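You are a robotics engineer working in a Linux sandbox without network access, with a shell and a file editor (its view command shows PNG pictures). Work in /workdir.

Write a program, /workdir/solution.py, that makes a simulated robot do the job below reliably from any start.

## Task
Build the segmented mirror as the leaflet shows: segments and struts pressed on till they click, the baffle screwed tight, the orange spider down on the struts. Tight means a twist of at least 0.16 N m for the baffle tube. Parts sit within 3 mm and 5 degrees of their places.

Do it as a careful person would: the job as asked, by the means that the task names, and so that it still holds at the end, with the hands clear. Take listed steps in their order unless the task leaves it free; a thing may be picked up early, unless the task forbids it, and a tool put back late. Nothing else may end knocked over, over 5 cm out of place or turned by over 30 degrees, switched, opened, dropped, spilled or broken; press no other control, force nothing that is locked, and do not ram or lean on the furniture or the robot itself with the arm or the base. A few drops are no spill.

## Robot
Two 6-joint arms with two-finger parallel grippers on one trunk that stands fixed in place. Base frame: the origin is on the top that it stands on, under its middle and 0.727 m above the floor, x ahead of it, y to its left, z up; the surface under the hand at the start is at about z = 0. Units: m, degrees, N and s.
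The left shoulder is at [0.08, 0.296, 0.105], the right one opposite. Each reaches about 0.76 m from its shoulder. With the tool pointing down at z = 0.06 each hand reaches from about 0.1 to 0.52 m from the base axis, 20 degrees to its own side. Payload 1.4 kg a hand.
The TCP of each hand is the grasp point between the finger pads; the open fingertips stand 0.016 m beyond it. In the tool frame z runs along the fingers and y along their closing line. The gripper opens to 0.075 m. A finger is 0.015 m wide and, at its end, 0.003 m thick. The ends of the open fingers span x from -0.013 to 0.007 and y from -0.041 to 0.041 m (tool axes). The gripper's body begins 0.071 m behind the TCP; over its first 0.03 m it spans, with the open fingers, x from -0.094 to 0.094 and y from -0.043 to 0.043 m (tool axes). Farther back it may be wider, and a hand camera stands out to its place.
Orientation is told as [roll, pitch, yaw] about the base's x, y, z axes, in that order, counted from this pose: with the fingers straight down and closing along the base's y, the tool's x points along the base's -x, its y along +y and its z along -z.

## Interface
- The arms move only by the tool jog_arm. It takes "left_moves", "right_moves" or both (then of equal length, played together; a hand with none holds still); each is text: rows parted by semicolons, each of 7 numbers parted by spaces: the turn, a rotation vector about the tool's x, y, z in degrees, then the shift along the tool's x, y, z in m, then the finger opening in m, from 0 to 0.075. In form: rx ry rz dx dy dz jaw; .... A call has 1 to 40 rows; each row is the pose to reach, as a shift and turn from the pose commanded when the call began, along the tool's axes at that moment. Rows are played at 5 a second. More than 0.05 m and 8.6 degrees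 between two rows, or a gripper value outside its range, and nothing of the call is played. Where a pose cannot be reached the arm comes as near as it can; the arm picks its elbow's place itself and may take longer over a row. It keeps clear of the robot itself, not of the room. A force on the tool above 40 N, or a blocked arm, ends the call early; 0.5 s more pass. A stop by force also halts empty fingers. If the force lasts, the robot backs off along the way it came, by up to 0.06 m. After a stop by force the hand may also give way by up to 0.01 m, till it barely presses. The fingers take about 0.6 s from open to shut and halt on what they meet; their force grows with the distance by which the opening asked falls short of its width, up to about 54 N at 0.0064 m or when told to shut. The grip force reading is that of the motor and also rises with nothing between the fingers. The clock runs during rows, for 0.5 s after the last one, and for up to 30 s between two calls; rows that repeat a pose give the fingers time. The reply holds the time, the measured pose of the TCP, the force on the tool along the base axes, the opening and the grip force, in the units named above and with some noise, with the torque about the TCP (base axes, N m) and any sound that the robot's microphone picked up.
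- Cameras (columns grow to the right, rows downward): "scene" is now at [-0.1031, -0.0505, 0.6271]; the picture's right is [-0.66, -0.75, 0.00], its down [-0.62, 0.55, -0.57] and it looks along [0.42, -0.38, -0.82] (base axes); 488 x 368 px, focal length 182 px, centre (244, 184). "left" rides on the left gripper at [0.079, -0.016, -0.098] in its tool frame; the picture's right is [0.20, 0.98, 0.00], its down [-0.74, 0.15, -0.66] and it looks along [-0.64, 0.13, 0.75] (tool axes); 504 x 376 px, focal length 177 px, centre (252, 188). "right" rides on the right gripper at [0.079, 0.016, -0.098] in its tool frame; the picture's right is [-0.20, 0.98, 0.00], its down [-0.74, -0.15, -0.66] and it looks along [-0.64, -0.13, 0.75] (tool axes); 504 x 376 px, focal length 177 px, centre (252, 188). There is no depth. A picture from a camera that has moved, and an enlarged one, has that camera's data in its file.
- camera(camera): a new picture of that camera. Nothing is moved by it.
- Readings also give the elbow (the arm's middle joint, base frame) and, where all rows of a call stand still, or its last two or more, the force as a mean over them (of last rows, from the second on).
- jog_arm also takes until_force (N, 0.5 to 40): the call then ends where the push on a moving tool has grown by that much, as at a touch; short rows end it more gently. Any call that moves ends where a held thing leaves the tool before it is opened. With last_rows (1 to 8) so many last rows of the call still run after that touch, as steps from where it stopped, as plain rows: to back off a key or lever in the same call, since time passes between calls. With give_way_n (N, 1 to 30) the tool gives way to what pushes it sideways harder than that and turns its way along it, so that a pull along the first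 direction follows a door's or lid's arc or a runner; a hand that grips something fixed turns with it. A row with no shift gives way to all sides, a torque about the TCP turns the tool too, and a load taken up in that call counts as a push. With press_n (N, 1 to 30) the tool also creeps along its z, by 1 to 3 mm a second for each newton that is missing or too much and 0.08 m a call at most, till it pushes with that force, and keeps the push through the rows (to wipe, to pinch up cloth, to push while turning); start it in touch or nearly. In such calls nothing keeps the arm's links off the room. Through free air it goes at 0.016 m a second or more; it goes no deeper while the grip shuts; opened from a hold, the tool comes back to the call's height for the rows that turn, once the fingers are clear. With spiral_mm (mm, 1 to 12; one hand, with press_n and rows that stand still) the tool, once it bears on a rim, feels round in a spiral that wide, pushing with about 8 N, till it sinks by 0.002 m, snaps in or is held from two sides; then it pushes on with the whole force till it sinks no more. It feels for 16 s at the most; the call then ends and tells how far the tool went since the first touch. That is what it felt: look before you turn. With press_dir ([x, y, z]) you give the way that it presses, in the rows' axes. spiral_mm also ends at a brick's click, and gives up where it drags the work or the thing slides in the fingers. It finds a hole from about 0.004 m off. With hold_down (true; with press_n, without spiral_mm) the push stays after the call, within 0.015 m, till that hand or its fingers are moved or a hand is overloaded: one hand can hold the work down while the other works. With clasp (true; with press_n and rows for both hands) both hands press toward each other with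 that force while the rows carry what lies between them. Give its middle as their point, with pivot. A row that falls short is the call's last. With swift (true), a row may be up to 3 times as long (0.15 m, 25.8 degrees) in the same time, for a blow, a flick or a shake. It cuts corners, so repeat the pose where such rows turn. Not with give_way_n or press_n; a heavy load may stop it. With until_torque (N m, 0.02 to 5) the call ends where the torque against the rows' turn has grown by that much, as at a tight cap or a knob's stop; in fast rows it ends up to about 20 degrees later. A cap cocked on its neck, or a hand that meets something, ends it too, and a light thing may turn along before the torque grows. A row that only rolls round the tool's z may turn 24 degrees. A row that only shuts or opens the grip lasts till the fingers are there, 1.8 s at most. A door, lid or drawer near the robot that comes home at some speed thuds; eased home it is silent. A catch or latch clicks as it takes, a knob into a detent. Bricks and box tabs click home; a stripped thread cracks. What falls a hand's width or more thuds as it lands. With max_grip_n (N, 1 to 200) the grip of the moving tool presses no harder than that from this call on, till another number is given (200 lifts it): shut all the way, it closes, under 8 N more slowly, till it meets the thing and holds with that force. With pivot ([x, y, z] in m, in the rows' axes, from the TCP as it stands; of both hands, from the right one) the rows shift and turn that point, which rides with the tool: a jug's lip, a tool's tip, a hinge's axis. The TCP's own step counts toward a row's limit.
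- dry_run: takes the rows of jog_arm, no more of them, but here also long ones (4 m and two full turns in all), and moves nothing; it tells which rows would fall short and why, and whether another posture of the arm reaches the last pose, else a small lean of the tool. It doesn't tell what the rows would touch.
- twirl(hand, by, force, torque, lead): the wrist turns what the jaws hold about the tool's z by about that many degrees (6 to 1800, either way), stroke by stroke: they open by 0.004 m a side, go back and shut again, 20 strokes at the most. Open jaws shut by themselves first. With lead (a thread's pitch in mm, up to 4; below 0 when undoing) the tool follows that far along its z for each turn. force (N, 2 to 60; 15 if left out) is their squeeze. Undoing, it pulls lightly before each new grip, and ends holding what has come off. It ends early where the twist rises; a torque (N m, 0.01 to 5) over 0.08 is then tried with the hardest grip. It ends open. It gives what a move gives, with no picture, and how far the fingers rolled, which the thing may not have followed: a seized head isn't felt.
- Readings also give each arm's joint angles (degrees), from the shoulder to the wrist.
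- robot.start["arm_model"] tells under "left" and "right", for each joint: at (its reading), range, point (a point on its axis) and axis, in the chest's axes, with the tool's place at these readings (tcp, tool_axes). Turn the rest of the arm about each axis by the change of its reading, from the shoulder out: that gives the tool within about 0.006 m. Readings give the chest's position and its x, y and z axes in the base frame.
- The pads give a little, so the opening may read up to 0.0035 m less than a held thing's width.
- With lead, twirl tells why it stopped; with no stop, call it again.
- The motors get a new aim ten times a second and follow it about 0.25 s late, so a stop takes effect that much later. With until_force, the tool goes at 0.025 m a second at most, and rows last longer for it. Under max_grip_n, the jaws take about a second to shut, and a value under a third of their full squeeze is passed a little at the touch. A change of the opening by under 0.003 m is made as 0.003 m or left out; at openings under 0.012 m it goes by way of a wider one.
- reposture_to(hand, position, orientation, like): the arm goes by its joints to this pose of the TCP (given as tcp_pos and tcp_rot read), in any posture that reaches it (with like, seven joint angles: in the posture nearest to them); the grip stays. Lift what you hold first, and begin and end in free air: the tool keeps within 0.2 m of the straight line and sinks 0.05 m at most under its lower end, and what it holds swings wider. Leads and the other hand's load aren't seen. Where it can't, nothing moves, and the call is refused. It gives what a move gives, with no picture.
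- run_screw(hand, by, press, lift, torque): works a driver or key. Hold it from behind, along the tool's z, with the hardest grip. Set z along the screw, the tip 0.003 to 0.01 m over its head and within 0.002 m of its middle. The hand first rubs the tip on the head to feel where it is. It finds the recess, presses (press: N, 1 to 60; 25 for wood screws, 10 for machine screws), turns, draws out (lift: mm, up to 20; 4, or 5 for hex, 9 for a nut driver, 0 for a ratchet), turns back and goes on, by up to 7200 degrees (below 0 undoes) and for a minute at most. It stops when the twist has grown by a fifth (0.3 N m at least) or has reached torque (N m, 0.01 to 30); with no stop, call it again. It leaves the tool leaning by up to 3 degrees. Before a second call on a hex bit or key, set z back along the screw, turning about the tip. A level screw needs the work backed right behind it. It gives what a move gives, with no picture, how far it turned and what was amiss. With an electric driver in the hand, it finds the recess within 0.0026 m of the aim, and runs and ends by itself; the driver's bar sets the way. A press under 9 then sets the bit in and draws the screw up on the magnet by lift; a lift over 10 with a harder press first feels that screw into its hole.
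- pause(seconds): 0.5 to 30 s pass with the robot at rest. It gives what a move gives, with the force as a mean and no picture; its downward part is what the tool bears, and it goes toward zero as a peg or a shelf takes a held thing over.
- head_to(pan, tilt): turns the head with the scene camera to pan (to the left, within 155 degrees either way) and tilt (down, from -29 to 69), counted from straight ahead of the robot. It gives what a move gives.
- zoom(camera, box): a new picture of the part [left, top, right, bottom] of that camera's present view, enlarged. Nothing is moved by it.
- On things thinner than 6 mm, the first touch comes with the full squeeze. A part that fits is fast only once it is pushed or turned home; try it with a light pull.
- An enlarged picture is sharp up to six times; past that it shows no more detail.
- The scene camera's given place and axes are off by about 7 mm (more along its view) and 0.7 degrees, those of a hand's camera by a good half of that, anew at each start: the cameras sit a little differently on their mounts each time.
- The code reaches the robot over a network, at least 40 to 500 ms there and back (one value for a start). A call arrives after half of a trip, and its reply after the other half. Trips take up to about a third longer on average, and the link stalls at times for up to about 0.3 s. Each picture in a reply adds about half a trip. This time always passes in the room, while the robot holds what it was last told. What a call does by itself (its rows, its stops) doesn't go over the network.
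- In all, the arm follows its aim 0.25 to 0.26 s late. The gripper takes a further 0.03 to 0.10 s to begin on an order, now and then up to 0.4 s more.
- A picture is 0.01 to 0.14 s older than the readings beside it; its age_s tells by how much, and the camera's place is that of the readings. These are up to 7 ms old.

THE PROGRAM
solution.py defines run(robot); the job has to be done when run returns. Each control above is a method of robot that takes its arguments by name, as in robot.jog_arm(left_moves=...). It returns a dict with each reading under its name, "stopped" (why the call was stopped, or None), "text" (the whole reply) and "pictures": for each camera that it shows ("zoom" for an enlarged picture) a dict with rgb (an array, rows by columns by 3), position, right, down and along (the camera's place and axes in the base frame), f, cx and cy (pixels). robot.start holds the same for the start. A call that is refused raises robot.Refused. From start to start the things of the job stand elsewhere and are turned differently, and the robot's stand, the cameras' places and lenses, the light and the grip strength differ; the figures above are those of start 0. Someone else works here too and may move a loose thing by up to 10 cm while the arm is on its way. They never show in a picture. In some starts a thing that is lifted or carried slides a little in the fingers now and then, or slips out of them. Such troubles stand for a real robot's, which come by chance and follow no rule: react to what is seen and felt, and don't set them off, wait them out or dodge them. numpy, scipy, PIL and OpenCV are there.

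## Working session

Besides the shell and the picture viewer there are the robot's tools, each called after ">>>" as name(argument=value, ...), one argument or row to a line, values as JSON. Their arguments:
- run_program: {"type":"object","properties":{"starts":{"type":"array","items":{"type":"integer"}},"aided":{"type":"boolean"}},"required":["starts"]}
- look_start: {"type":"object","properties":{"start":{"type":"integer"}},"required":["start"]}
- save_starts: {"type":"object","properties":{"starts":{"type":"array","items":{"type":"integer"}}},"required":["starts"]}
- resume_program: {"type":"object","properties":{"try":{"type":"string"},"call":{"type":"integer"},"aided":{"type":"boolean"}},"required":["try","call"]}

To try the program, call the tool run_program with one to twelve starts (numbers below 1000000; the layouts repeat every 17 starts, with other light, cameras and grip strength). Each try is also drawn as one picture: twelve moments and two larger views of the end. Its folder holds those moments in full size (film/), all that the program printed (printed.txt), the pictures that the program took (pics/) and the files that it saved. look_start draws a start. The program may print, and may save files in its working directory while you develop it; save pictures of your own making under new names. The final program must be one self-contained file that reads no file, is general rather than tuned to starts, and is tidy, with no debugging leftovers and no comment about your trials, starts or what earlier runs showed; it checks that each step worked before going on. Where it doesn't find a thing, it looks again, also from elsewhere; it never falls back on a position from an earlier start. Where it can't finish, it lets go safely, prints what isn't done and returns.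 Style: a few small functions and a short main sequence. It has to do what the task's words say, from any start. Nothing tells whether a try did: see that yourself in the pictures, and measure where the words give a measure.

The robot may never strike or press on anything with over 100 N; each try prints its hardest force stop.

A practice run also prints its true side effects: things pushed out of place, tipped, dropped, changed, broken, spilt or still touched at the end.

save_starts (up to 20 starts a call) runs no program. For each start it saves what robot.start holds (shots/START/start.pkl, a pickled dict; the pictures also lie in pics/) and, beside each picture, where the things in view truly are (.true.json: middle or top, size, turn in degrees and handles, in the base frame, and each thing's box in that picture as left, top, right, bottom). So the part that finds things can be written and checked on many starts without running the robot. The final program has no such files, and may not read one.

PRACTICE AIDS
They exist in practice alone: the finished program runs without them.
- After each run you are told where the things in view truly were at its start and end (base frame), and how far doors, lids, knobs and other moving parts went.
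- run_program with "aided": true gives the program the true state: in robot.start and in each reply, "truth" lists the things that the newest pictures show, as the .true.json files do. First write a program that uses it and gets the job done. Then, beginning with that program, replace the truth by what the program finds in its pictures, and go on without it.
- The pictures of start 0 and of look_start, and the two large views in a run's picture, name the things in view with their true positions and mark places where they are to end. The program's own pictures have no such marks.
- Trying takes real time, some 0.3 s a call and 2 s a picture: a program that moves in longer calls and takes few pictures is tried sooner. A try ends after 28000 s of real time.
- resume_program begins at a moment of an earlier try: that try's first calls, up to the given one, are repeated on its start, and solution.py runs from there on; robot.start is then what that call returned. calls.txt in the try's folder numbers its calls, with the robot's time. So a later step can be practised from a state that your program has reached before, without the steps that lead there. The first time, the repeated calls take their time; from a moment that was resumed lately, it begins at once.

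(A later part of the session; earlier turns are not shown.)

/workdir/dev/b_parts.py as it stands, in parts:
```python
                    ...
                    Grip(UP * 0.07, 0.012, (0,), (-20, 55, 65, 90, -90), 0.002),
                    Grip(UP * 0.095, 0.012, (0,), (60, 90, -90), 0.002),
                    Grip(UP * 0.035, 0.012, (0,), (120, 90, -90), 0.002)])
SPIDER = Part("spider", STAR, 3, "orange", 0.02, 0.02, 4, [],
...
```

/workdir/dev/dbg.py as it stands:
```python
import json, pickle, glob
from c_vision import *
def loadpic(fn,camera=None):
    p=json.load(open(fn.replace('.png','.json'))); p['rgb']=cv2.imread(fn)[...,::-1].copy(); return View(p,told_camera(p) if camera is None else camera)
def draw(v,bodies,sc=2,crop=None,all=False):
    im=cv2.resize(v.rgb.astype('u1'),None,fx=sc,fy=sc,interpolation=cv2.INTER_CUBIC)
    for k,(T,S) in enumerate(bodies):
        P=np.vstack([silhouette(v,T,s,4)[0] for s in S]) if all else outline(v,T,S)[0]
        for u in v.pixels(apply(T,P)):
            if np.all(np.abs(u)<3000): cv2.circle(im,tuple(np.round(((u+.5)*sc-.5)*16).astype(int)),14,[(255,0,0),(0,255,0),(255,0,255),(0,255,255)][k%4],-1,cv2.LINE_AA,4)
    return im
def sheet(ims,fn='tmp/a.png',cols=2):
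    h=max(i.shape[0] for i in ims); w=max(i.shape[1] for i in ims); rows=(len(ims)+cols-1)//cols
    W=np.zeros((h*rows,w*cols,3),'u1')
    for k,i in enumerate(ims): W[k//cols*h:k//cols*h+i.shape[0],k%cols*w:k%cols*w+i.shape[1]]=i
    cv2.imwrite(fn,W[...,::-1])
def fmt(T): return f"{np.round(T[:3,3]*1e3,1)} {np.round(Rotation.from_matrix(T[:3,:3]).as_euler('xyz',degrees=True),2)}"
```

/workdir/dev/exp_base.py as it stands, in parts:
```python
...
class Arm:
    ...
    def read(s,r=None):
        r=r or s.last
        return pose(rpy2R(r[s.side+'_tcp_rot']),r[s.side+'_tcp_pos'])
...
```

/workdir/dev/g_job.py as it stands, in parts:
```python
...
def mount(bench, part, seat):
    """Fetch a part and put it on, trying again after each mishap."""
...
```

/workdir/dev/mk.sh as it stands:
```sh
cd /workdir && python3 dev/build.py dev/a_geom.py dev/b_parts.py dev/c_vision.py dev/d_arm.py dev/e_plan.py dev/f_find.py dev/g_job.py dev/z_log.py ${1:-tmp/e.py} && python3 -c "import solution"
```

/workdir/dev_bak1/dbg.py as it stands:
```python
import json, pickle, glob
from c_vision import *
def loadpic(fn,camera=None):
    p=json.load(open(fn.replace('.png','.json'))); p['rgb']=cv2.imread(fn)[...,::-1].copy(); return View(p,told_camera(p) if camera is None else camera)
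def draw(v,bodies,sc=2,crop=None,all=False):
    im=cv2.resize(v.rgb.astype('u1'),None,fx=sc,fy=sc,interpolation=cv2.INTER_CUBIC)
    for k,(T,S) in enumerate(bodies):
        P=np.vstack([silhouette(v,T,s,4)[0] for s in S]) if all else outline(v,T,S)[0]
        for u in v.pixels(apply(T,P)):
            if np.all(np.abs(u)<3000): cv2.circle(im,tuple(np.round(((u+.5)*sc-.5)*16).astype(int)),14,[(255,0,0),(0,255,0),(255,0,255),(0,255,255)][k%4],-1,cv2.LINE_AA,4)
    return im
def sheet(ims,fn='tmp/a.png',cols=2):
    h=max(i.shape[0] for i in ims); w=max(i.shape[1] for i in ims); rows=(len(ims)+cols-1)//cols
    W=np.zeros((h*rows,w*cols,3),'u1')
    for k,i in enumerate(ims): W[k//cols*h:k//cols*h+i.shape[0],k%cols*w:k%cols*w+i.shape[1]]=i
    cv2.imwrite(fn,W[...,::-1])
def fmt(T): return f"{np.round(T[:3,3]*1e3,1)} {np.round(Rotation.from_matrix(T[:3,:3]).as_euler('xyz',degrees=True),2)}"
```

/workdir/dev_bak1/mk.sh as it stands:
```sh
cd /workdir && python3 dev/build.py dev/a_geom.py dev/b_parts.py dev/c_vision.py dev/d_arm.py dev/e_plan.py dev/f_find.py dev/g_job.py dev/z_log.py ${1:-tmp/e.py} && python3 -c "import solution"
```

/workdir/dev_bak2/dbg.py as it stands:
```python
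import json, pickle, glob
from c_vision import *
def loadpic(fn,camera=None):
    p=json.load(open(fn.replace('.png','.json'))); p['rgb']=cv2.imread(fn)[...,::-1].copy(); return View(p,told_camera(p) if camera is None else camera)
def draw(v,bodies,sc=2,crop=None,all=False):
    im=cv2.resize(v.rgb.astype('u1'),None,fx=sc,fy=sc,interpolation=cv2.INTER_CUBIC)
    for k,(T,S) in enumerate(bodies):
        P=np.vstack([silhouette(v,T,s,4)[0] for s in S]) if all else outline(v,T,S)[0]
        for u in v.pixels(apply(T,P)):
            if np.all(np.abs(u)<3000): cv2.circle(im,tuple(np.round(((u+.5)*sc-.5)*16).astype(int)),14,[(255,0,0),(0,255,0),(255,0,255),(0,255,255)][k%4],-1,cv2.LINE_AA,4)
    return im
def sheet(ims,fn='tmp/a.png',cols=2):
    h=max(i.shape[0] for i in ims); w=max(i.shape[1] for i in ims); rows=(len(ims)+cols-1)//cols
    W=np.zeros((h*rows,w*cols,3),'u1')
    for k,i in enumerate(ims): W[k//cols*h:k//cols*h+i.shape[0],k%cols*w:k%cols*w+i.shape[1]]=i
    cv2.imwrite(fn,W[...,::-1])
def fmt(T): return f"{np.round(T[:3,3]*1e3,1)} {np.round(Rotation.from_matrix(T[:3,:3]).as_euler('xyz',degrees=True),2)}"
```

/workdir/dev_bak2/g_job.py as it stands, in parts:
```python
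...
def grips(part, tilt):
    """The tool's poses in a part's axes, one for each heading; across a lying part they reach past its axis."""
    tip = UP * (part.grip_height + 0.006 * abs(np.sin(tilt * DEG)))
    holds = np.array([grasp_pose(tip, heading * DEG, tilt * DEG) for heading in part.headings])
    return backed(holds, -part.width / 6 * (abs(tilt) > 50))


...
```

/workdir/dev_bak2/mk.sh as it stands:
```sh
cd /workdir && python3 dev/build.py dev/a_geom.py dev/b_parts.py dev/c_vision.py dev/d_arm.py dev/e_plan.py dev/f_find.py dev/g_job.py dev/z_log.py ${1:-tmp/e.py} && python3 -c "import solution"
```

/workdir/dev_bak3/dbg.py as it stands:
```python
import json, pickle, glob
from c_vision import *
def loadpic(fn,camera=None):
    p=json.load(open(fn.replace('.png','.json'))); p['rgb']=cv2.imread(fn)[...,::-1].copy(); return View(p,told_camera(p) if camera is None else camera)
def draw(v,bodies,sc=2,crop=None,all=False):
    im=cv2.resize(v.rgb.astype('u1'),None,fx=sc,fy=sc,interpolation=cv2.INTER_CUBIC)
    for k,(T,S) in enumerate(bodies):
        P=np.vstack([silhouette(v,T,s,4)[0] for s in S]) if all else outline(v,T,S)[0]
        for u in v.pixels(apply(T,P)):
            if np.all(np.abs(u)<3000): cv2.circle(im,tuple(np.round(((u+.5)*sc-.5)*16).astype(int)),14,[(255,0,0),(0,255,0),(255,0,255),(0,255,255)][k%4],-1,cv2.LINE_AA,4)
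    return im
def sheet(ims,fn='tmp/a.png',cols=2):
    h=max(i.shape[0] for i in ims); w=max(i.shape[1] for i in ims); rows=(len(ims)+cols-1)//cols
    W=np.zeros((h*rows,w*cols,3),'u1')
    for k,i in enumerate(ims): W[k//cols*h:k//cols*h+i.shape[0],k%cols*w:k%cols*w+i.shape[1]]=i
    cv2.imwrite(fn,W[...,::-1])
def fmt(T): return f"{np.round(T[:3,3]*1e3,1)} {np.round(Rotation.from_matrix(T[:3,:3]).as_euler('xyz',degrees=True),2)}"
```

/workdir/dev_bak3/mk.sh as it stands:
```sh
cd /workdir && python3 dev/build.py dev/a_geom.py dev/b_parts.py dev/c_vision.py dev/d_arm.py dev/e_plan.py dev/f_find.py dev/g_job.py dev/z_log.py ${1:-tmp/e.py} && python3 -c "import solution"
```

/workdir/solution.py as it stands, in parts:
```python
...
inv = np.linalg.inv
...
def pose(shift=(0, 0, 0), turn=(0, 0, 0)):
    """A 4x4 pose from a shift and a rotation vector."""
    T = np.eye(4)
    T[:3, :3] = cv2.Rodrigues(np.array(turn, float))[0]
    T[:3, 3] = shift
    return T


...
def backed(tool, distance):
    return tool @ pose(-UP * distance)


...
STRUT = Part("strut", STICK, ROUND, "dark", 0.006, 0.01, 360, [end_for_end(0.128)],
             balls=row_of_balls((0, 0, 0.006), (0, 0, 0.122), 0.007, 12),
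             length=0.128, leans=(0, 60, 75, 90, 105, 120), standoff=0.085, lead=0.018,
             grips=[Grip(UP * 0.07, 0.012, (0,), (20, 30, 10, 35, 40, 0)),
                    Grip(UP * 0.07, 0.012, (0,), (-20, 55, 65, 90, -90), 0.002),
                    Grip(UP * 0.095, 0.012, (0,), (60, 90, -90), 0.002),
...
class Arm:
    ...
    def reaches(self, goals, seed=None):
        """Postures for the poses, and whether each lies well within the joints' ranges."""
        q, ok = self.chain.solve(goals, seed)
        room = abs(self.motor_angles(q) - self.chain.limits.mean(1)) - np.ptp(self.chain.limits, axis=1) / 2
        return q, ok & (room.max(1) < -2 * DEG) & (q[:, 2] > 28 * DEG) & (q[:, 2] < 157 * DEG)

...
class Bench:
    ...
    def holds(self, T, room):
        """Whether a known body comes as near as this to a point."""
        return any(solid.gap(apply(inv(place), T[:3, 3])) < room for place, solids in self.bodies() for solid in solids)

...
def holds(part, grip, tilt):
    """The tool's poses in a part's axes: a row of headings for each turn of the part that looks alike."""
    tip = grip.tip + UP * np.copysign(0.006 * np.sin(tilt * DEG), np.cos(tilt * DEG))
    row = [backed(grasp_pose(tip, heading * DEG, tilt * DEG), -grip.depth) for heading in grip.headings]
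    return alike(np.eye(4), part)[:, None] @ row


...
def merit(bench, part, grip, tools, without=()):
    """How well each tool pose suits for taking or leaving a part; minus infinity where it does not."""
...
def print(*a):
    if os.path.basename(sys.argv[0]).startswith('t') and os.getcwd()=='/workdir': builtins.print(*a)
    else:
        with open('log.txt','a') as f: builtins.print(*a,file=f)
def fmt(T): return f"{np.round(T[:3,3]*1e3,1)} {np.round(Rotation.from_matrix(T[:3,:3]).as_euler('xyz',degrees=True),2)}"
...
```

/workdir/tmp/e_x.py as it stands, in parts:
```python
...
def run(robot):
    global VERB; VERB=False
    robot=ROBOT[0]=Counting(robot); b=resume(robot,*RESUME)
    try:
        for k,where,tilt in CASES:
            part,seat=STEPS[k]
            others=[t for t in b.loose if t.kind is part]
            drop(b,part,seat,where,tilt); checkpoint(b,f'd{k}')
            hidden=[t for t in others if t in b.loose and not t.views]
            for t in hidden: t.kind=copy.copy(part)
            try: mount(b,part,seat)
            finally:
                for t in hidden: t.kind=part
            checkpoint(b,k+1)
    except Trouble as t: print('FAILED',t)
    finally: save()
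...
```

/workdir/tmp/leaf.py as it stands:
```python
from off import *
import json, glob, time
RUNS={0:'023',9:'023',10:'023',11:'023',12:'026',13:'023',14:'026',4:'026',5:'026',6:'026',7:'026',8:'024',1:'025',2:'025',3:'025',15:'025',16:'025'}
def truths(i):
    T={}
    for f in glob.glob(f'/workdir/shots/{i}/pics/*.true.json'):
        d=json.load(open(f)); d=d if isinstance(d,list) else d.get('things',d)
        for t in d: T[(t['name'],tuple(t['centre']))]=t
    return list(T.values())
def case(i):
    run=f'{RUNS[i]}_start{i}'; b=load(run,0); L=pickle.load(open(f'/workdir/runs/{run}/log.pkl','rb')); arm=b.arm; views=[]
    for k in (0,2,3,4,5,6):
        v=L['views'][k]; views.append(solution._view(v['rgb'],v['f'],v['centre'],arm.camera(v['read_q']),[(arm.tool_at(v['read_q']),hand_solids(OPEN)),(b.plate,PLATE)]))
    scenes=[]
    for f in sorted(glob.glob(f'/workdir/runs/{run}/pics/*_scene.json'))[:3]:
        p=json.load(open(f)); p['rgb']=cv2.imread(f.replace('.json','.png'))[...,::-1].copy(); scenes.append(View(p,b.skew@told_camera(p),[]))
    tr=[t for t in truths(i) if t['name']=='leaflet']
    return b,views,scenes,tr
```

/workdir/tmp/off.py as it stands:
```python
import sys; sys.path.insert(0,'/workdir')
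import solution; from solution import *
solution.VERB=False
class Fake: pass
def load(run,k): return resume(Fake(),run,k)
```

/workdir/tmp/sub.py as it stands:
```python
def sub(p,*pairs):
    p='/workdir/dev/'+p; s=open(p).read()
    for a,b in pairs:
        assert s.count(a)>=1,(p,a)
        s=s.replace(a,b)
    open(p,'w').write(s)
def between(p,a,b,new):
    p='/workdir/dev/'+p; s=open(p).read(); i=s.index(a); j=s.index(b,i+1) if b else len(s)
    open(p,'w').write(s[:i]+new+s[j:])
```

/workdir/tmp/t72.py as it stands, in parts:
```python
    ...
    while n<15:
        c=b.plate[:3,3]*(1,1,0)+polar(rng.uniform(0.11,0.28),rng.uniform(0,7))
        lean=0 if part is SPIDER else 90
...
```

```bash
cd /workdir; python3 - <<'EOF'
s=open('tmp/e_drop.py').read()
s=s.replace("            others=[t for","            if where=='no': mount(b,part,seat); continue\n            others=[t for")
open('tmp/e_drop.py','w').write(s)
EOF
cp tmp/e_drop.py tmp/e_x.py; echo "RESUME=('027_start29',7); CASES=[(7,None,8),(8,(0.05,0,0.075),5),(9,(0.11,60,0.06),5),(10,(0.07,0,0.19),0)]" >> tmp/e_x.py; sh dev/mk.sh tmp/e_x.py
```

```text
(no output)
```

>>> resume_program(
  try="027_start29",
  call=356,
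  aided=true,
)

```text
start 29: the program ran to its end; ended at 721 s after 44 calls; force stops 0; side effects: none; picture: runs/042_start29/film.png
truly, at the start (base frame, m): secondary mirror spider middle [0.627, -0.657, 0.014], turned -131.0 degrees; mirror segment middle [0.26, -0.277, 0.008], turned -24.0 degrees; mirror segment middle [0.15, -0.213, 0.008], turned -104.0 degrees; mirror segment middle [0.35, -0.37, 0.008], turned 149.0 degrees; mirror segment middle [0.248, -0.163, 0.008], turned -24.0 degrees; mirror segment middle [0.286, -0.071, 0.008], turned -55.0 degrees; mirror segment middle [0.103, -0.028, 0.008], turned 69.0 degrees; baffle tube middle [0.443, -0.505, 0.028], turned -161.0 degrees; carbon strut middle [0.513, -0.4, 0.069], turned -45.0 degrees; carbon strut middle [0.548, -0.435, 0.069], turned -45.0 degrees; carbon strut middle [0.583, -0.47, 0.069], turned -45.0 degrees
truly, at the end (base frame, m): secondary mirror spider middle [0.627, -0.657, 0.014], turned -131.0 degrees; mirror segment middle [0.373, -0.218, 0.04], turned -45.0 degrees; mirror segment middle [0.397, -0.305, 0.04], turned -105.0 degrees; mirror segment middle [0.424, -0.204, 0.04], turned 75.0 degrees; mirror segment middle [0.46, -0.241, 0.04], turned -45.0 degrees; mirror segment middle [0.447, -0.291, 0.04], turned -105.0 degrees; mirror segment middle [0.36, -0.268, 0.04], turned -45.0 degrees; baffle tube middle [0.41, -0.255, 0.056], turned -134.0 degrees; carbon strut middle [0.477, -0.573, 0.006], turned 60.0 degrees; carbon strut middle [0.548, -0.435, 0.069], turned -45.0 degrees; carbon strut middle [0.583, -0.47, 0.069], turned -45.0 degrees; computer board middle [0.758, -0.73, 0.02], turned -50.0 degrees; leaflet middle [0.56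, -0.128, 0.133], turned -45.0 degrees
```

```bash
cd /workdir; grep -vE "lower|press|plate|held|fallen" runs/042_start29/log.txt | cut -c1-220; cat runs/042_start29/printed.txt | tail -20
```

```text
resumed off by [-0.1  4.6 -2.5] [ -0.94  -0.54 -61.39]
  choose strut [ 503.5 -395.6    6.1] [  0.13  -0.3  135.42] tilt 20 score 1.58
    locate [-1.3  1.3  1.5] [ 0.14  0.44 -0.09] 0.83 279 0.72
    locate [ 0.5 -0.3 -0.4] [0.05 0.09 0.05] 0.84 262 0.72
#### drop strut [ 427.4 -494.9   41.2] [  2.28  -6.61 138.3 ]
      LOST at [ 431.  -495.8   43.8] [  2.61  -6.41 139.07] 0.0699
== checkpoint seek1 call 384 clock 667.2
#### truth [([0.477, -0.573, 0.006], 60.0, 90), ([0.548, -0.435, 0.069], -45.0, 0), ([0.583, -0.47, 0.069], -45.0, 0)]
#### found [ 472.4 -576.     6.5] [179.61  88.91 -30.05] strut
== checkpoint d7 call 384 clock 667.2
no strut can be gripped; trying again
no strut can be gripped; trying again
no strut can be gripped; trying again
no strut can be gripped; trying again
no strut can be gripped; trying again
no strut can be gripped; trying again
no strut can be gripped; trying again
no strut can be gripped; trying again
no strut can be gripped; trying again
no strut can be gripped; trying again
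no strut can be gripped; trying again
no strut can be gripped; trying again
no strut can be gripped; trying again
no strut can be gripped; trying again
no strut can be gripped; trying again
no strut can be gripped; trying again
FAILED the strut could not be put on
```

```bash
cd /workdir; cat > tmp/t71.py <<'EOF'
import sys; sys.path.insert(0,'/workdir'); sys.path.insert(0,'/workdir/tmp')
from off import *
from solution import *
b=load('042_start29','d7'); arm=b.arm
t=b.loose[-1]; print(fmt(inv(b.rack)@t.pose), fmt(inv(b.plate)@t.pose), t.pose[:3,2], [ (x.kind.name,fmt(x.pose)) for x in b.loose])
for keep in (True,False):
    if not keep: b.loose=[x for x in b.loose if x.kind is not STRUT or x is t]
    for g in STRUT.grips:
        print(keep,g.tip[2],[float(round(merit(b,STRUT,g,t.pose@holds(STRUT,g,tilt),[t.pose]).max(),2)) for tilt in g.tilts])
g=STRUT.grips[-1]
for tilt in (90,105,120,135):
  tools=(t.pose@holds(STRUT,g,tilt)).reshape(-1,4,4)
  i=tools[:,2,2].argmin(); T=tools[i]; print(tilt,fmt(T),T[:3,2],[ (np.degrees(q).round(),ok) for q,ok in [arm.reaches(backed(T,d)) for d in (0,0.085)]])
EOF
python3 tmp/t71.py
```

```text
[-110.7  130.9    3.6] [-158.94   88.98 -143.54] [-163.  -335.8  -21.8] [179.61  88.91 -75.13] [-0.87253429  0.48818432 -0.0189732 ] [('strut', '[ 574.6 -467.1    7.7] [  0.32   0.23 135.38]'), ('strut', '[ 539.  -431.9    7.5] [  0.32   0.23 135.38]'), ('spider', '[ 604.2 -638.7    0.5] [ 0.24 -0.04 79.12]'), ('strut', '[ 525.8 -602.8    7.2] [179.61  88.91 -29.61]')]
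True 0.07 [-inf, -inf, -inf, -inf, -inf, -inf]
True 0.07 [-inf, -inf, -inf, -inf, -inf]
True 0.095 [-inf, -inf, -inf]
True 0.035 [-inf, -inf, -inf]
False 0.07 [-inf, -inf, -inf, -inf, -inf, -inf]
False 0.07 [-inf, -inf, -inf, -inf, -inf]
False 0.095 [-inf, -inf, -inf]
False 0.035 [-inf, -inf, -inf]
90 [ 490.3 -583.    18.4] [179.99  -1.09 -29.23] [ 0.01649534 -0.00937561 -0.99981998] [(array([[-34.,  48.,  62.,  70.,  90., 175.]]), array([False])), (array([[-34.,  50.,  38.,  91.,  90., 175.]]), array([False]))]
105 [ 503.3 -590.3   18.2] [179.99  13.91 -29.23] [-0.20989521  0.11729525 -0.97066257] [(array([[-33.,  77.,   5., 111.,  91., 176.]]), array([False])), (array([[-33.,  54.,  39.,  98.,  91., 176.]]), array([False]))]
120 [ 505.3 -591.4   16.9] [179.99  28.91 -29.23] [-0.42198176  0.23597264 -0.8753561 ] [(array([[-33.,  61.,  41.,  97.,  92., 177.]]), array([False])), (array([[-32.,  66.,  23., 117.,  94., 173.]]), array([False]))]
135 [ 506.6 -592.1   14.9] [179.99  43.91 -29.23] [-0.60531094  0.33856888 -0.72039557] [(array([[-32.,  71.,  31., 120.,  95., 174.]]), array([False])), (array([[-32.,  71.,  15., 119.,  97., 174.]]), array([False]))]
```

```bash
cd /workdir/tmp; cat > p64.py <<'EOF'
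from sub import *
sub('b_parts.py',("(60, 90, -90), 0.002)","(60, 90, -90, -68), 0.002)"),("(120, 90, -90), 0.002)","(120, 90, -90, -112), 0.002)"))
EOF
python3 p64.py; cd ..; sh dev/mk.sh tmp/e_x.py; python3 tmp/t71.py | sed -n 2,5p; sed -i 's/rng.uniform(0.11,0.28)/rng.uniform(0.2,0.4)/; s/n<15/n<12/' tmp/t72.py; (python3 tmp/t72.py s > tmp/o1.txt 2>/dev/null &  python3 tmp/t72.py b > tmp/o2.txt 2>/dev/null; wait); cat tmp/o1.txt tmp/o2.txt
```

```text
True 0.07 [-inf, -inf, -inf, -inf, -inf, -inf]
True 0.07 [-inf, -inf, -inf, -inf, -inf]
True 0.095 [-inf, -inf, -inf, 0.71]
True 0.035 [-inf, -inf, -inf, -inf]
027_start22 0 of 12
027_start24 0 of 12
027_start29 2 of 12
    (array([ 324., -220.]), np.float64(0.74), 'leaf', np.float64(0.016), 'rack', np.float64(0.05))
    (array([340., -62.]), np.float64(0.67), 'leaf', np.float64(0.012), 'rack', np.float64(0.05))
027_start38 4 of 12
    (array([ 260., -205.]), np.float64(0.7), 'leaf', np.float64(0.012), 'rack', np.float64(0.05))
    (array([ -10., -399.]), np.float64(0.69), 'leaf', np.float64(0.05), 'rack', np.float64(0.05))
    (array([ 172., -227.]), np.float64(0.65), 'leaf', np.float64(0.05), 'rack', np.float64(0.05))
    (array([  10., -342.]), np.float64(0.64), 'leaf', np.float64(0.05), 'rack', np.float64(0.003))
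027_start22 1 of 12
    (array([  69., -258.]), np.float64(0.5), 'leaf', np.float64(0.05), 'rack', np.float64(0.046))
027_start24 1 of 12
    (array([  62., -276.]), np.float64(0.6), 'leaf', np.float64(0.019), 'rack', np.float64(0.039))
027_start29 3 of 12
    (array([ 133., -290.]), np.float64(0.64), 'leaf', np.float64(0.042), 'rack', np.float64(0.05))
    (array([  67., -370.]), np.float64(0.67), 'leaf', np.float64(0.05), 'rack', np.float64(0.05))
    (array([ 324., -220.]), np.float64(0.74), 'leaf', np.float64(0.009), 'rack', np.float64(0.05))
027_start38 4 of 12
    (array([340., -57.]), np.float64(0.69), 'leaf', np.float64(0.001), 'rack', np.float64(0.05))
    (array([ 280., -216.]), np.float64(0.72), 'leaf', np.float64(0.019), 'rack', np.float64(0.05))
    (array([ 260., -205.]), np.float64(0.7), 'leaf', np.float64(0.01), 'rack', np.float64(0.05))
    (array([ -10., -399.]), np.float64(0.69), 'leaf', np.float64(0.05), 'rack', np.float64(0.05))
```

>>> resume_program(
  try="027_start29",
  call=356,
  aided=true,
)

```text
start 29: the program ran to its end; ended at 1584 s after 426 calls; force stops 6, the hardest at 47 N; side effects: sm strut2 is still touched; picture: runs/043_start29/film.png
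truly, at the start (base frame, m): secondary mirror spider middle [0.627, -0.657, 0.014], turned -131.0 degrees; mirror segment middle [0.26, -0.277, 0.008], turned -24.0 degrees; mirror segment middle [0.15, -0.213, 0.008], turned -104.0 degrees; mirror segment middle [0.35, -0.37, 0.008], turned 149.0 degrees; mirror segment middle [0.248, -0.163, 0.008], turned -24.0 degrees; mirror segment middle [0.286, -0.071, 0.008], turned -55.0 degrees; mirror segment middle [0.103, -0.028, 0.008], turned 69.0 degrees; baffle tube middle [0.443, -0.505, 0.028], turned -161.0 degrees; carbon strut middle [0.513, -0.4, 0.069], turned -45.0 degrees; carbon strut middle [0.548, -0.435, 0.069], turned -45.0 degrees; carbon strut middle [0.583, -0.47, 0.069], turned -45.0 degrees
truly, at the end (base frame, m): secondary mirror spider middle [0.627, -0.657, 0.014], turned -131.0 degrees; mirror segment middle [0.373, -0.218, 0.04], turned -45.0 degrees; mirror segment middle [0.397, -0.305, 0.04], turned -105.0 degrees; mirror segment middle [0.424, -0.204, 0.04], turned 75.0 degrees; mirror segment middle [0.46, -0.241, 0.04], turned -45.0 degrees; mirror segment middle [0.447, -0.291, 0.04], turned -105.0 degrees; mirror segment middle [0.36, -0.268, 0.04], turned -45.0 degrees; baffle tube middle [0.41, -0.255, 0.056], turned -134.0 degrees; carbon strut middle [0.474, -0.191, 0.094], turned 155.0 degrees; carbon strut middle [0.323, -0.231, 0.094], turned -4.0 degrees; carbon strut middle [0.276, -0.351, 0.087], turned 45.0 degrees; leaflet middle [0.56, -0.128, 0.133], turned -45.0 degrees
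solution.py:1510: UserWarning: Gimbal lock detected. Setting third angle to zero since it is not possible to uniquely determine all angles.
  put_down(bench)
```

```bash
cd /workdir; grep -vE "lower|press|plate|held|fallen" runs/043_start29/log.txt | cut -c1-220; cat runs/043_start29/printed.txt | tail -20
```

```text
resumed off by [-0.1  4.6 -2.5] [ -0.94  -0.54 -61.39]
  choose strut [ 503.5 -395.6    6.1] [  0.13  -0.3  135.42] tilt 20 score 1.58
    locate [-1.6  1.5  1.7] [ 0.17  0.5  -0.12] 0.82 279 0.72
    locate [ 0.7 -0.6  0. ] [-0.08  0.1   0.08] 0.85 265 0.7
#### drop strut [ 428.7 -495.    39.7] [  2.42  -6.74 138.07]
      LOST at [ 430.6 -495.4   42. ] [  2.67  -6.25 138.85] 0.0699
== checkpoint seek1 call 387 clock 670.4
#### truth [([0.481, -0.571, 0.006], 62.0, 90), ([0.548, -0.435, 0.069], -45.0, 0), ([0.583, -0.47, 0.069], -45.0, 0)]
#### found [ 479.5 -575.2    6.5] [ -1.13  89.88 -29.49] strut
== checkpoint d7 call 387 clock 670.4
  choose strut [ 420.5 -540.8    5.9] [ -1.13  89.88 -29.05] tilt 120 score -7.53
    locate [ 1.8 -1.1  0.3] [ 0.01 -1.06 -0.  ] 0.92 77 0.71
    locate [-1.4 -0.3 -1. ] [0.   0.09 0.  ] 0.9 66 0.64
  put_down [ 445.2 -434.8    5.8] [103.  90.   0.]
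== checkpoint seek2 call 427 clock 768.5
  choose strut [ 441.3 -461.6    6.9] [-154.93   89.55  103.58] tilt 55 score -3.62
    locate [-2.3 -3.3 -2.1] [-1.62  3.25 -0.05] 0.95 120 0.86
    locate [-1.   0.2 -0.5] [ 0.22 -0.56 -0.  ] 0.94 115 0.86
   . 812.8 tool [ 411.1 -551.7   25.7] [ 33.83  30.18 -82.91] F [ 0.4 -6.5 12.3] w 0.0251 0.1 ['stopped in row 2 (right hand): the force on the tool passed its limit at 40 N (the readings are from after the stop); the co
   . 815.1 tool [ 411.4 -551.4   25.3] [ 33.53  30.28 -82.91] F [-0.7 -7.  14.5] w 0.025 0.0 ['stopped in row 2 (right hand): the force on the tool passed its limit at 40 N (the readings are from after the stop); the com
   . 817.4 tool [ 411.2 -550.5   23.7] [ 33.22  29.89 -82.81] F [-1.6 -5.3 17. ] w 0.025 0.0 ['stopped in row 2 (right hand): the force on the tool passed its limit at 46 N (the readings are from after the stop); the com
   . 819.7 tool [ 411.1 -550.5   24.3] [ 33.13  30.18 -82.81] F [-3.1 -5.2 15.2] w 0.025 0.0 ['stopped in row 2 (right hand): the force on the tool passed its limit at 47 N (the readings are from after the stop); the com
   . 821.9 tool [ 416.8 -547.    26.8] [ 37.03  30.33 -80.27] F [ 2.2 -4.3 11.4] w 0.0173 0.2 ['stopped in row 1 (right hand): the force on the tool passed its limit at 40 N (the readings are from after the stop); the co
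the strut is not in the fingers; trying again
      LOST at [ 436.9 -457.7    6.5] [-160.79   86.42   98.89] 0.0
== checkpoint seek3 call 454 clock 840.4
  choose strut [ 494.8 -471.     9.9] [-131.63   88.48  127.61] tilt 65 score -3.54
    locate [ 0.6 -1.   0.5] [-0.01  0.08  0.  ] 0.95 121 0.84
    locate [-0.4 -0.1 -1.6] [-0.09  0.12 -0.  ] 0.98 122 0.88
   . 888.8 tool [ 476.2 -543.9   20.3] [ 33.07  23.94 -86.85] F [ 4.3 -5.2  1.6] w 0.0107 50.0 ['stopped in row 1 (right hand): the force on the tool passed its limit at 40 N (the readings are from after the stop); the c
  put_down [ 430.8 -497.2    0. ] [  0.   0. -58.]
== checkpoint seek4 call 494 clock 927.4
  choose strut [ 443.  -502.3    1.8] [ 0.  0. -0.] tilt 20 score 1.6
    locate [-0.5 -1.1  0.1] [ 0.   0.  -0.6] 0.89 93 0.79
    locate [-1.3  0.8 -0. ] [ 0.    0.   -1.45] 0.89 96 0.79
   . 1013.2 tool [ 457.1 -188.1  114.1] [ -0.9  -20.55  15.48] F [-0.9 -0.9 15.8] w 0.0107 49.7 ['heard: snap']
== checkpoint 8 call 541 clock 1019.1
  choose strut [ 539.1 -432.     8. ] [  0.22   0.3  135.38] tilt 20 score 1.59
    locate [-3.4 -0.1  3.6] [ 0.59 -0.12 -0.03] 0.78 214 0.61
    locate [ 3.9  0.3 -2.5] [-0.54 -0.02  0.01] 0.85 224 0.7
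#### drop strut [ 415.1 -297.4   71. ] [  2.25  -3.95 160.63]
      LOST at [ 414.  -296.9   67.8] [  2.33  -3.92 161.  ] 0.0698
== checkpoint seek5 call 568 clock 1070.5
#### truth [([0.474, -0.191, 0.094], 155.0, 0), ([0.428, -0.3, 0.112], -20.0, 0), ([0.583, -0.47, 0.069], -45.0, 0)]
#### found [ 424.6 -301.7  112.9] [-0.13  0.34 -0.44] strut
== checkpoint d8 call 568 clock 1070.5
  choose strut [ 419.7 -297.7   48.4] [-0.13  0.34 -0.  ] tilt 20 score 1.6
    locate [-0.6 -0.7  0.9] [ 0.13 -0.34  0.57] 0.95 105 0.88
    locate [-0.7  0.4  0.5] [ 0.    0.   -1.11] 0.93 107 0.89
   . 1150.3 tool [ 307.2 -229.6  115.1] [  0.19 -19.68  14.78] F [-1.4  0.4 16.1] w 0.0107 49.7 ['heard: snap']
== checkpoint 9 call 611 clock 1157.5
  choose strut [ 574.2 -467.     9.2] [  0.27   0.15 135.36] tilt 30 score 1.45
    locate [-1.1 -0.1 -1.4] [0.1  0.11 0.02] 0.87 177 0.7
    locate [0.2 0.2 0.1] [ 0.02 -0.03 -0.13] 0.89 182 0.78
#### drop strut [ 502.5 -257.1   56.7] [  3.18  -3.2  160.42]
      LOST at [ 501.4 -257.7   55.2] [  3.57  -3.54 160.72] 0.0705
== checkpoint seek6 call 637 clock 1205.1
#### truth [([0.474, -0.191, 0.094], 155.0, 0), ([0.323, -0.231, 0.094], -4.0, 0), ([0.544, -0.36, 0.006], -140.0, 90)]
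#### found [ 542.6 -362.3    4.2] [ -0.22  89.52 -50.08] strut
== checkpoint d9 call 637 clock 1205.1
  choose strut [ 496.8 -308.7    3.2] [ -0.22  89.52 -49.64] tilt 90 score -7.24
    locate [-0.8 -0.4  1.7] [-0.31  0.24 -0.  ] 0.94 118 0.86
    locate [-0.9 -0.1 -1.3] [-0.11  0.62 -0.  ] 0.96 117 0.85
  put_down [ 409.9 -416.     5.8] [-90.  75. 167.]
== checkpoint seek7 call 674 clock 1302.7
  choose strut [ 410.4 -418.8    7.2] [-81.34  89.05 175.74] tilt 55 score -3.22
    locate [-1.8 -2.4  1.1] [ 0.59 -2.39 -0.01] 0.9 113 0.86
    locate [-3.9 -0.8 -2.5] [-0.74  3.75 -0.02] 0.86 105 0.78
  put_down [ 395.5 -478.4    0. ] [  0.   0. -43.]
== checkpoint seek8 call 708 clock 1386.6
  choose strut [ 488.2 -574.8    6.7] [129.41  88.9  -97.41] tilt -90 score -6.91
    locate [-1.9  2.1  0.1] [0.75 2.5  0.02] 0.95 110 0.83
    locate [-0.1 -1.3 -0.2] [-0.32 -0.34 -0.  ] 0.94 104 0.82
the strut cannot be made out in the fingers; trying again
  put_down [ 421.4 -440.9    5.8] [ 90.  75. -73.]
the strut cannot be made out in the fingers; trying again
  put_down [ 386.1 -422.1    5.8] [ 90.  75. -73.]
the strut cannot be made out in the fingers; trying again
  put_down [ 353.5 -419.8    5.8] [ 90.  75. -88.]
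the strut cannot be made out in the fingers; trying again
  put_down [ 288.2 -457.6    5.8] [  90.   75. -148.]
the strut cannot be made out in the fingers; trying again
  put_down [ 322.8 -388.6    5.8] [  90.   75. -132.]
the strut cannot be made out in the fingers; trying again
  put_down [ 322.8 -388.6    5.8] [  90.   75. -132.]
the strut cannot be made out in the fingers; trying again
  put_down [ 322.8 -388.6    5.8] [  90.   75. -132.]
the strut cannot be made out in the fingers; trying again
  put_down [ 322.8 -388.6    5.8] [  90.   75. -132.]
the strut cannot be made out in the fingers; trying again
  put_down [ 322.8 -388.6    5.8] [  90.   75. -132.]
the strut cannot be made out in the fingers; trying again
  put_down [ 322.8 -388.6    5.8] [  90.   75. -132.]
the strut cannot be made out in the fingers; trying again
  put_down [ 322.8 -388.6    5.8] [  90.   75. -132.]
the strut cannot be made out in the fingers; trying again
  put_down [ 322.8 -388.6    5.8] [  90.   75. -132.]
the strut cannot be made out in the fingers; trying again
  put_down [ 322.8 -388.6    5.8] [  90.   75. -132.]
the strut cannot be made out in the fingers; trying again
FAILED the strut could not be put on
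solution.py:1510: UserWarning: Gimbal lock detected. Setting third angle to zero since it is not possible to uniquely determine all angles.
  put_down(bench)
```

```bash
cd /workdir; grep -n -A14 "tilt -90" runs/043_start29/log.txt | cut -c1-200; cat tmp/t8.py tmp/show.py; python3 - <<'EOF'
import pickle
L=pickle.load(open('/workdir/runs/043_start29/log.pkl','rb'))
print([(i,round(v['clock'])) for i,v in enumerate(L['views'])])
EOF
```

```text
249:  choose strut [ 488.2 -574.8    6.7] [129.41  88.9  -97.41] tilt -90 score -6.91
250-    locate [-1.9  2.1  0.1] [0.75 2.5  0.02] 0.95 110 0.83
251-    locate [-0.1 -1.3 -0.2] [-0.32 -0.34 -0.  ] 0.94 104 0.82
252-    held 0 [-0.2 -0.   0. ] [0.   0.   0.01] 0.23 17 [4, 3, 3, 3] 
253-    held 0 [-0.2 -0.   0. ] [0.   0.   0.01] 0.23 17 [4, 3, 3, 1] 
254-the strut cannot be made out in the fingers; trying again
255-  put_down [ 421.4 -440.9    5.8] [ 90.  75. -73.]
256-    held 1 [0.2 1.6 0.9] [-0.09 -0.    0.2 ] 0.20 14 [0, 3, 1, 1] 
257-    held 1 [0.2 1.6 0.9] [-0.09 -0.    0.2 ] 0.20 14 [0, 3, 1, 2] 
258-the strut cannot be made out in the fingers; trying again
259-  put_down [ 386.1 -422.1    5.8] [ 90.  75. -73.]
260-    held 1 [0.8 1.4 1.3] [-0.06 -0.    0.41] 0.23 16 [1, 4, 2, 1] 
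261-    held 1 [0.8 1.4 1.3] [-0.06 -0.    0.41] 0.23 16 [1, 4, 2, 1] 
262-the strut cannot be made out in the fingers; trying again
263-  put_down [ 353.5 -419.8    5.8] [ 90.  75. -88.]
from leaf import *
import re
ims=[]; cache={}
def draw(v,items,sc=1.0):
    im=cv2.resize(v.rgb.astype('u1'),None,fx=sc,fy=sc,interpolation=cv2.INTER_CUBIC)
    for (T,S),c in zip(items,[(255,0,255),(0,255,0),(0,255,255)]):
      for u in v.pixels(apply(T,outline(v,T,S)[0])):
        cv2.circle(im,tuple(np.round(((u+.5)*sc-.5)*16).astype(int)),12,c,-1,cv2.LINE_AA,4)
    return im
for a in sys.argv[1:]:
    if 'start' in a: L=pickle.load(open(f'runs/{a}/log.pkl','rb')); continue
    i=int(a); v=L['views'][i]; V=solution._view(v['rgb'],v['f'],v['centre'],v['camera'],[(v['tool'],hand_solids(v['width']))])
    F=[f for f in L['fits'] if f['views'][0]==i and not isinstance(f['solids'],int)]
    ims.append(draw(V,[(f['pose'],[Solid(c,k) for c,k in f['solids']]) for f in F[:2]]))
    print(i,[(round(f['share'],2),f['count']) for f in F])
while len(ims)%3: ims.append(ims[0]*0)
cv2.imwrite('tmp/a.png',np.vstack([np.hstack(ims[k:k+3]) for k in range(0,len(ims),3)])[...,::-1])
import sys; sys.path.insert(0,'/workdir/dev')
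from dbg import *
# usage: show.py run cols scale idx...
L=pickle.load(open(f'/workdir/runs/{sys.argv[1]}/log.pkl','rb'))
if len(sys.argv)==2:
    for i,v in enumerate(L['views']): print(i,v['clock'],round(v['f']),v['width'],fmt(v['tool']))
else:
    sc=float(sys.argv[3]); sheet([cv2.resize(L['views'][int(i)]['rgb'],None,fx=sc,fy=sc,interpolation=cv2.INTER_AREA if sc<1 else cv2.INTER_CUBIC) for i in sys.argv[4:]],'/workdir/tmp/a.png',int(sys.argv[2]))
[(0, 625), (1, 637), (2, 646), (3, 662), (4, 666), (5, 670), (6, 705), (7, 710), (8, 725), (9, 737), (10, 760), (11, 764), (12, 768), (13, 803), (14, 809), (15, 832), (16, 836), (17, 840), (18, 872), (19, 876), (20, 891), (21, 897), (22, 919), (23, 923), (24, 927), (25, 962), (26, 965), (27, 976), (28, 981), (29, 993), (30, 997), (31, 1024), (32, 1029), (33, 1045), (34, 1062), (35, 1066), (36, 1070), (37, 1105), (38, 1110), (39, 1118), (40, 1122), (41, 1132), (42, 1136), (43, 1162), (44, 1167), (45, 1178), (46, 1195), (47, 1199), (48, 1205), (49, 1241), (50, 1247), (51, 1264), (52, 1273), (53, 1295), (54, 1299), (55, 1303), (56, 1337), (57, 1341), (58, 1348), (59, 1355), (60, 1379), (61, 1382), (62, 1387), (63, 1420), (64, 1429), (65, 1445), (66, 1457), (67, 1468), (68, 1479), (69, 1491), (70, 1501), (71, 1510), (72, 1519), (73, 1528), (74, 1538), (75, 1549), (76, 1559), (77, 1570), (78, 1580)]
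```

```bash
cd /workdir; python3 tmp/show.py 043_start29 3 1 13 14 15 20 57 58 64 65 66
```

```text
(no output)
```

View /workdir/tmp/a.png

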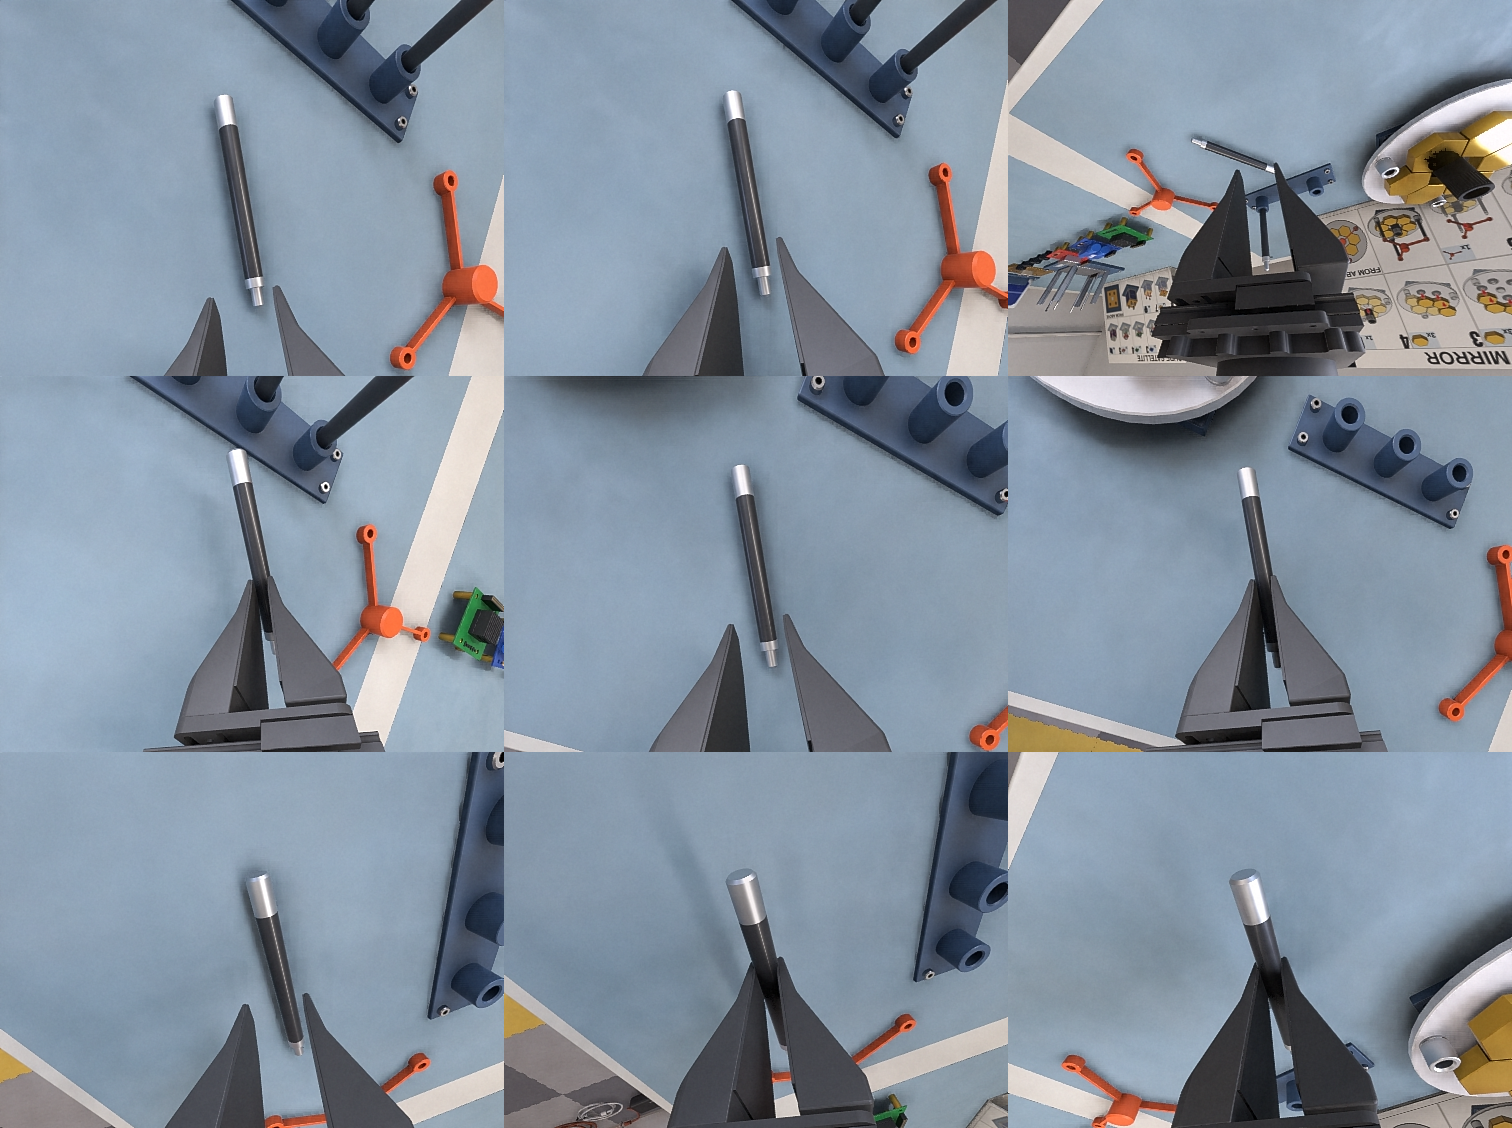

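```bash
cd /workdir; python3 tmp/t8.py 043_start29 64 65 58
```

```text
64 [(0.9, 223), (0.94, 104)]
65 [(0.23, 17), (0.22, 16), (0.22, 16), (0.23, 17), (0.23, 17), (0.22, 16), (0.22, 16), (0.13, 12)]
58 [(0.82, 75), (0.9, 71), (0.91, 59), (0.93, 62)]
```

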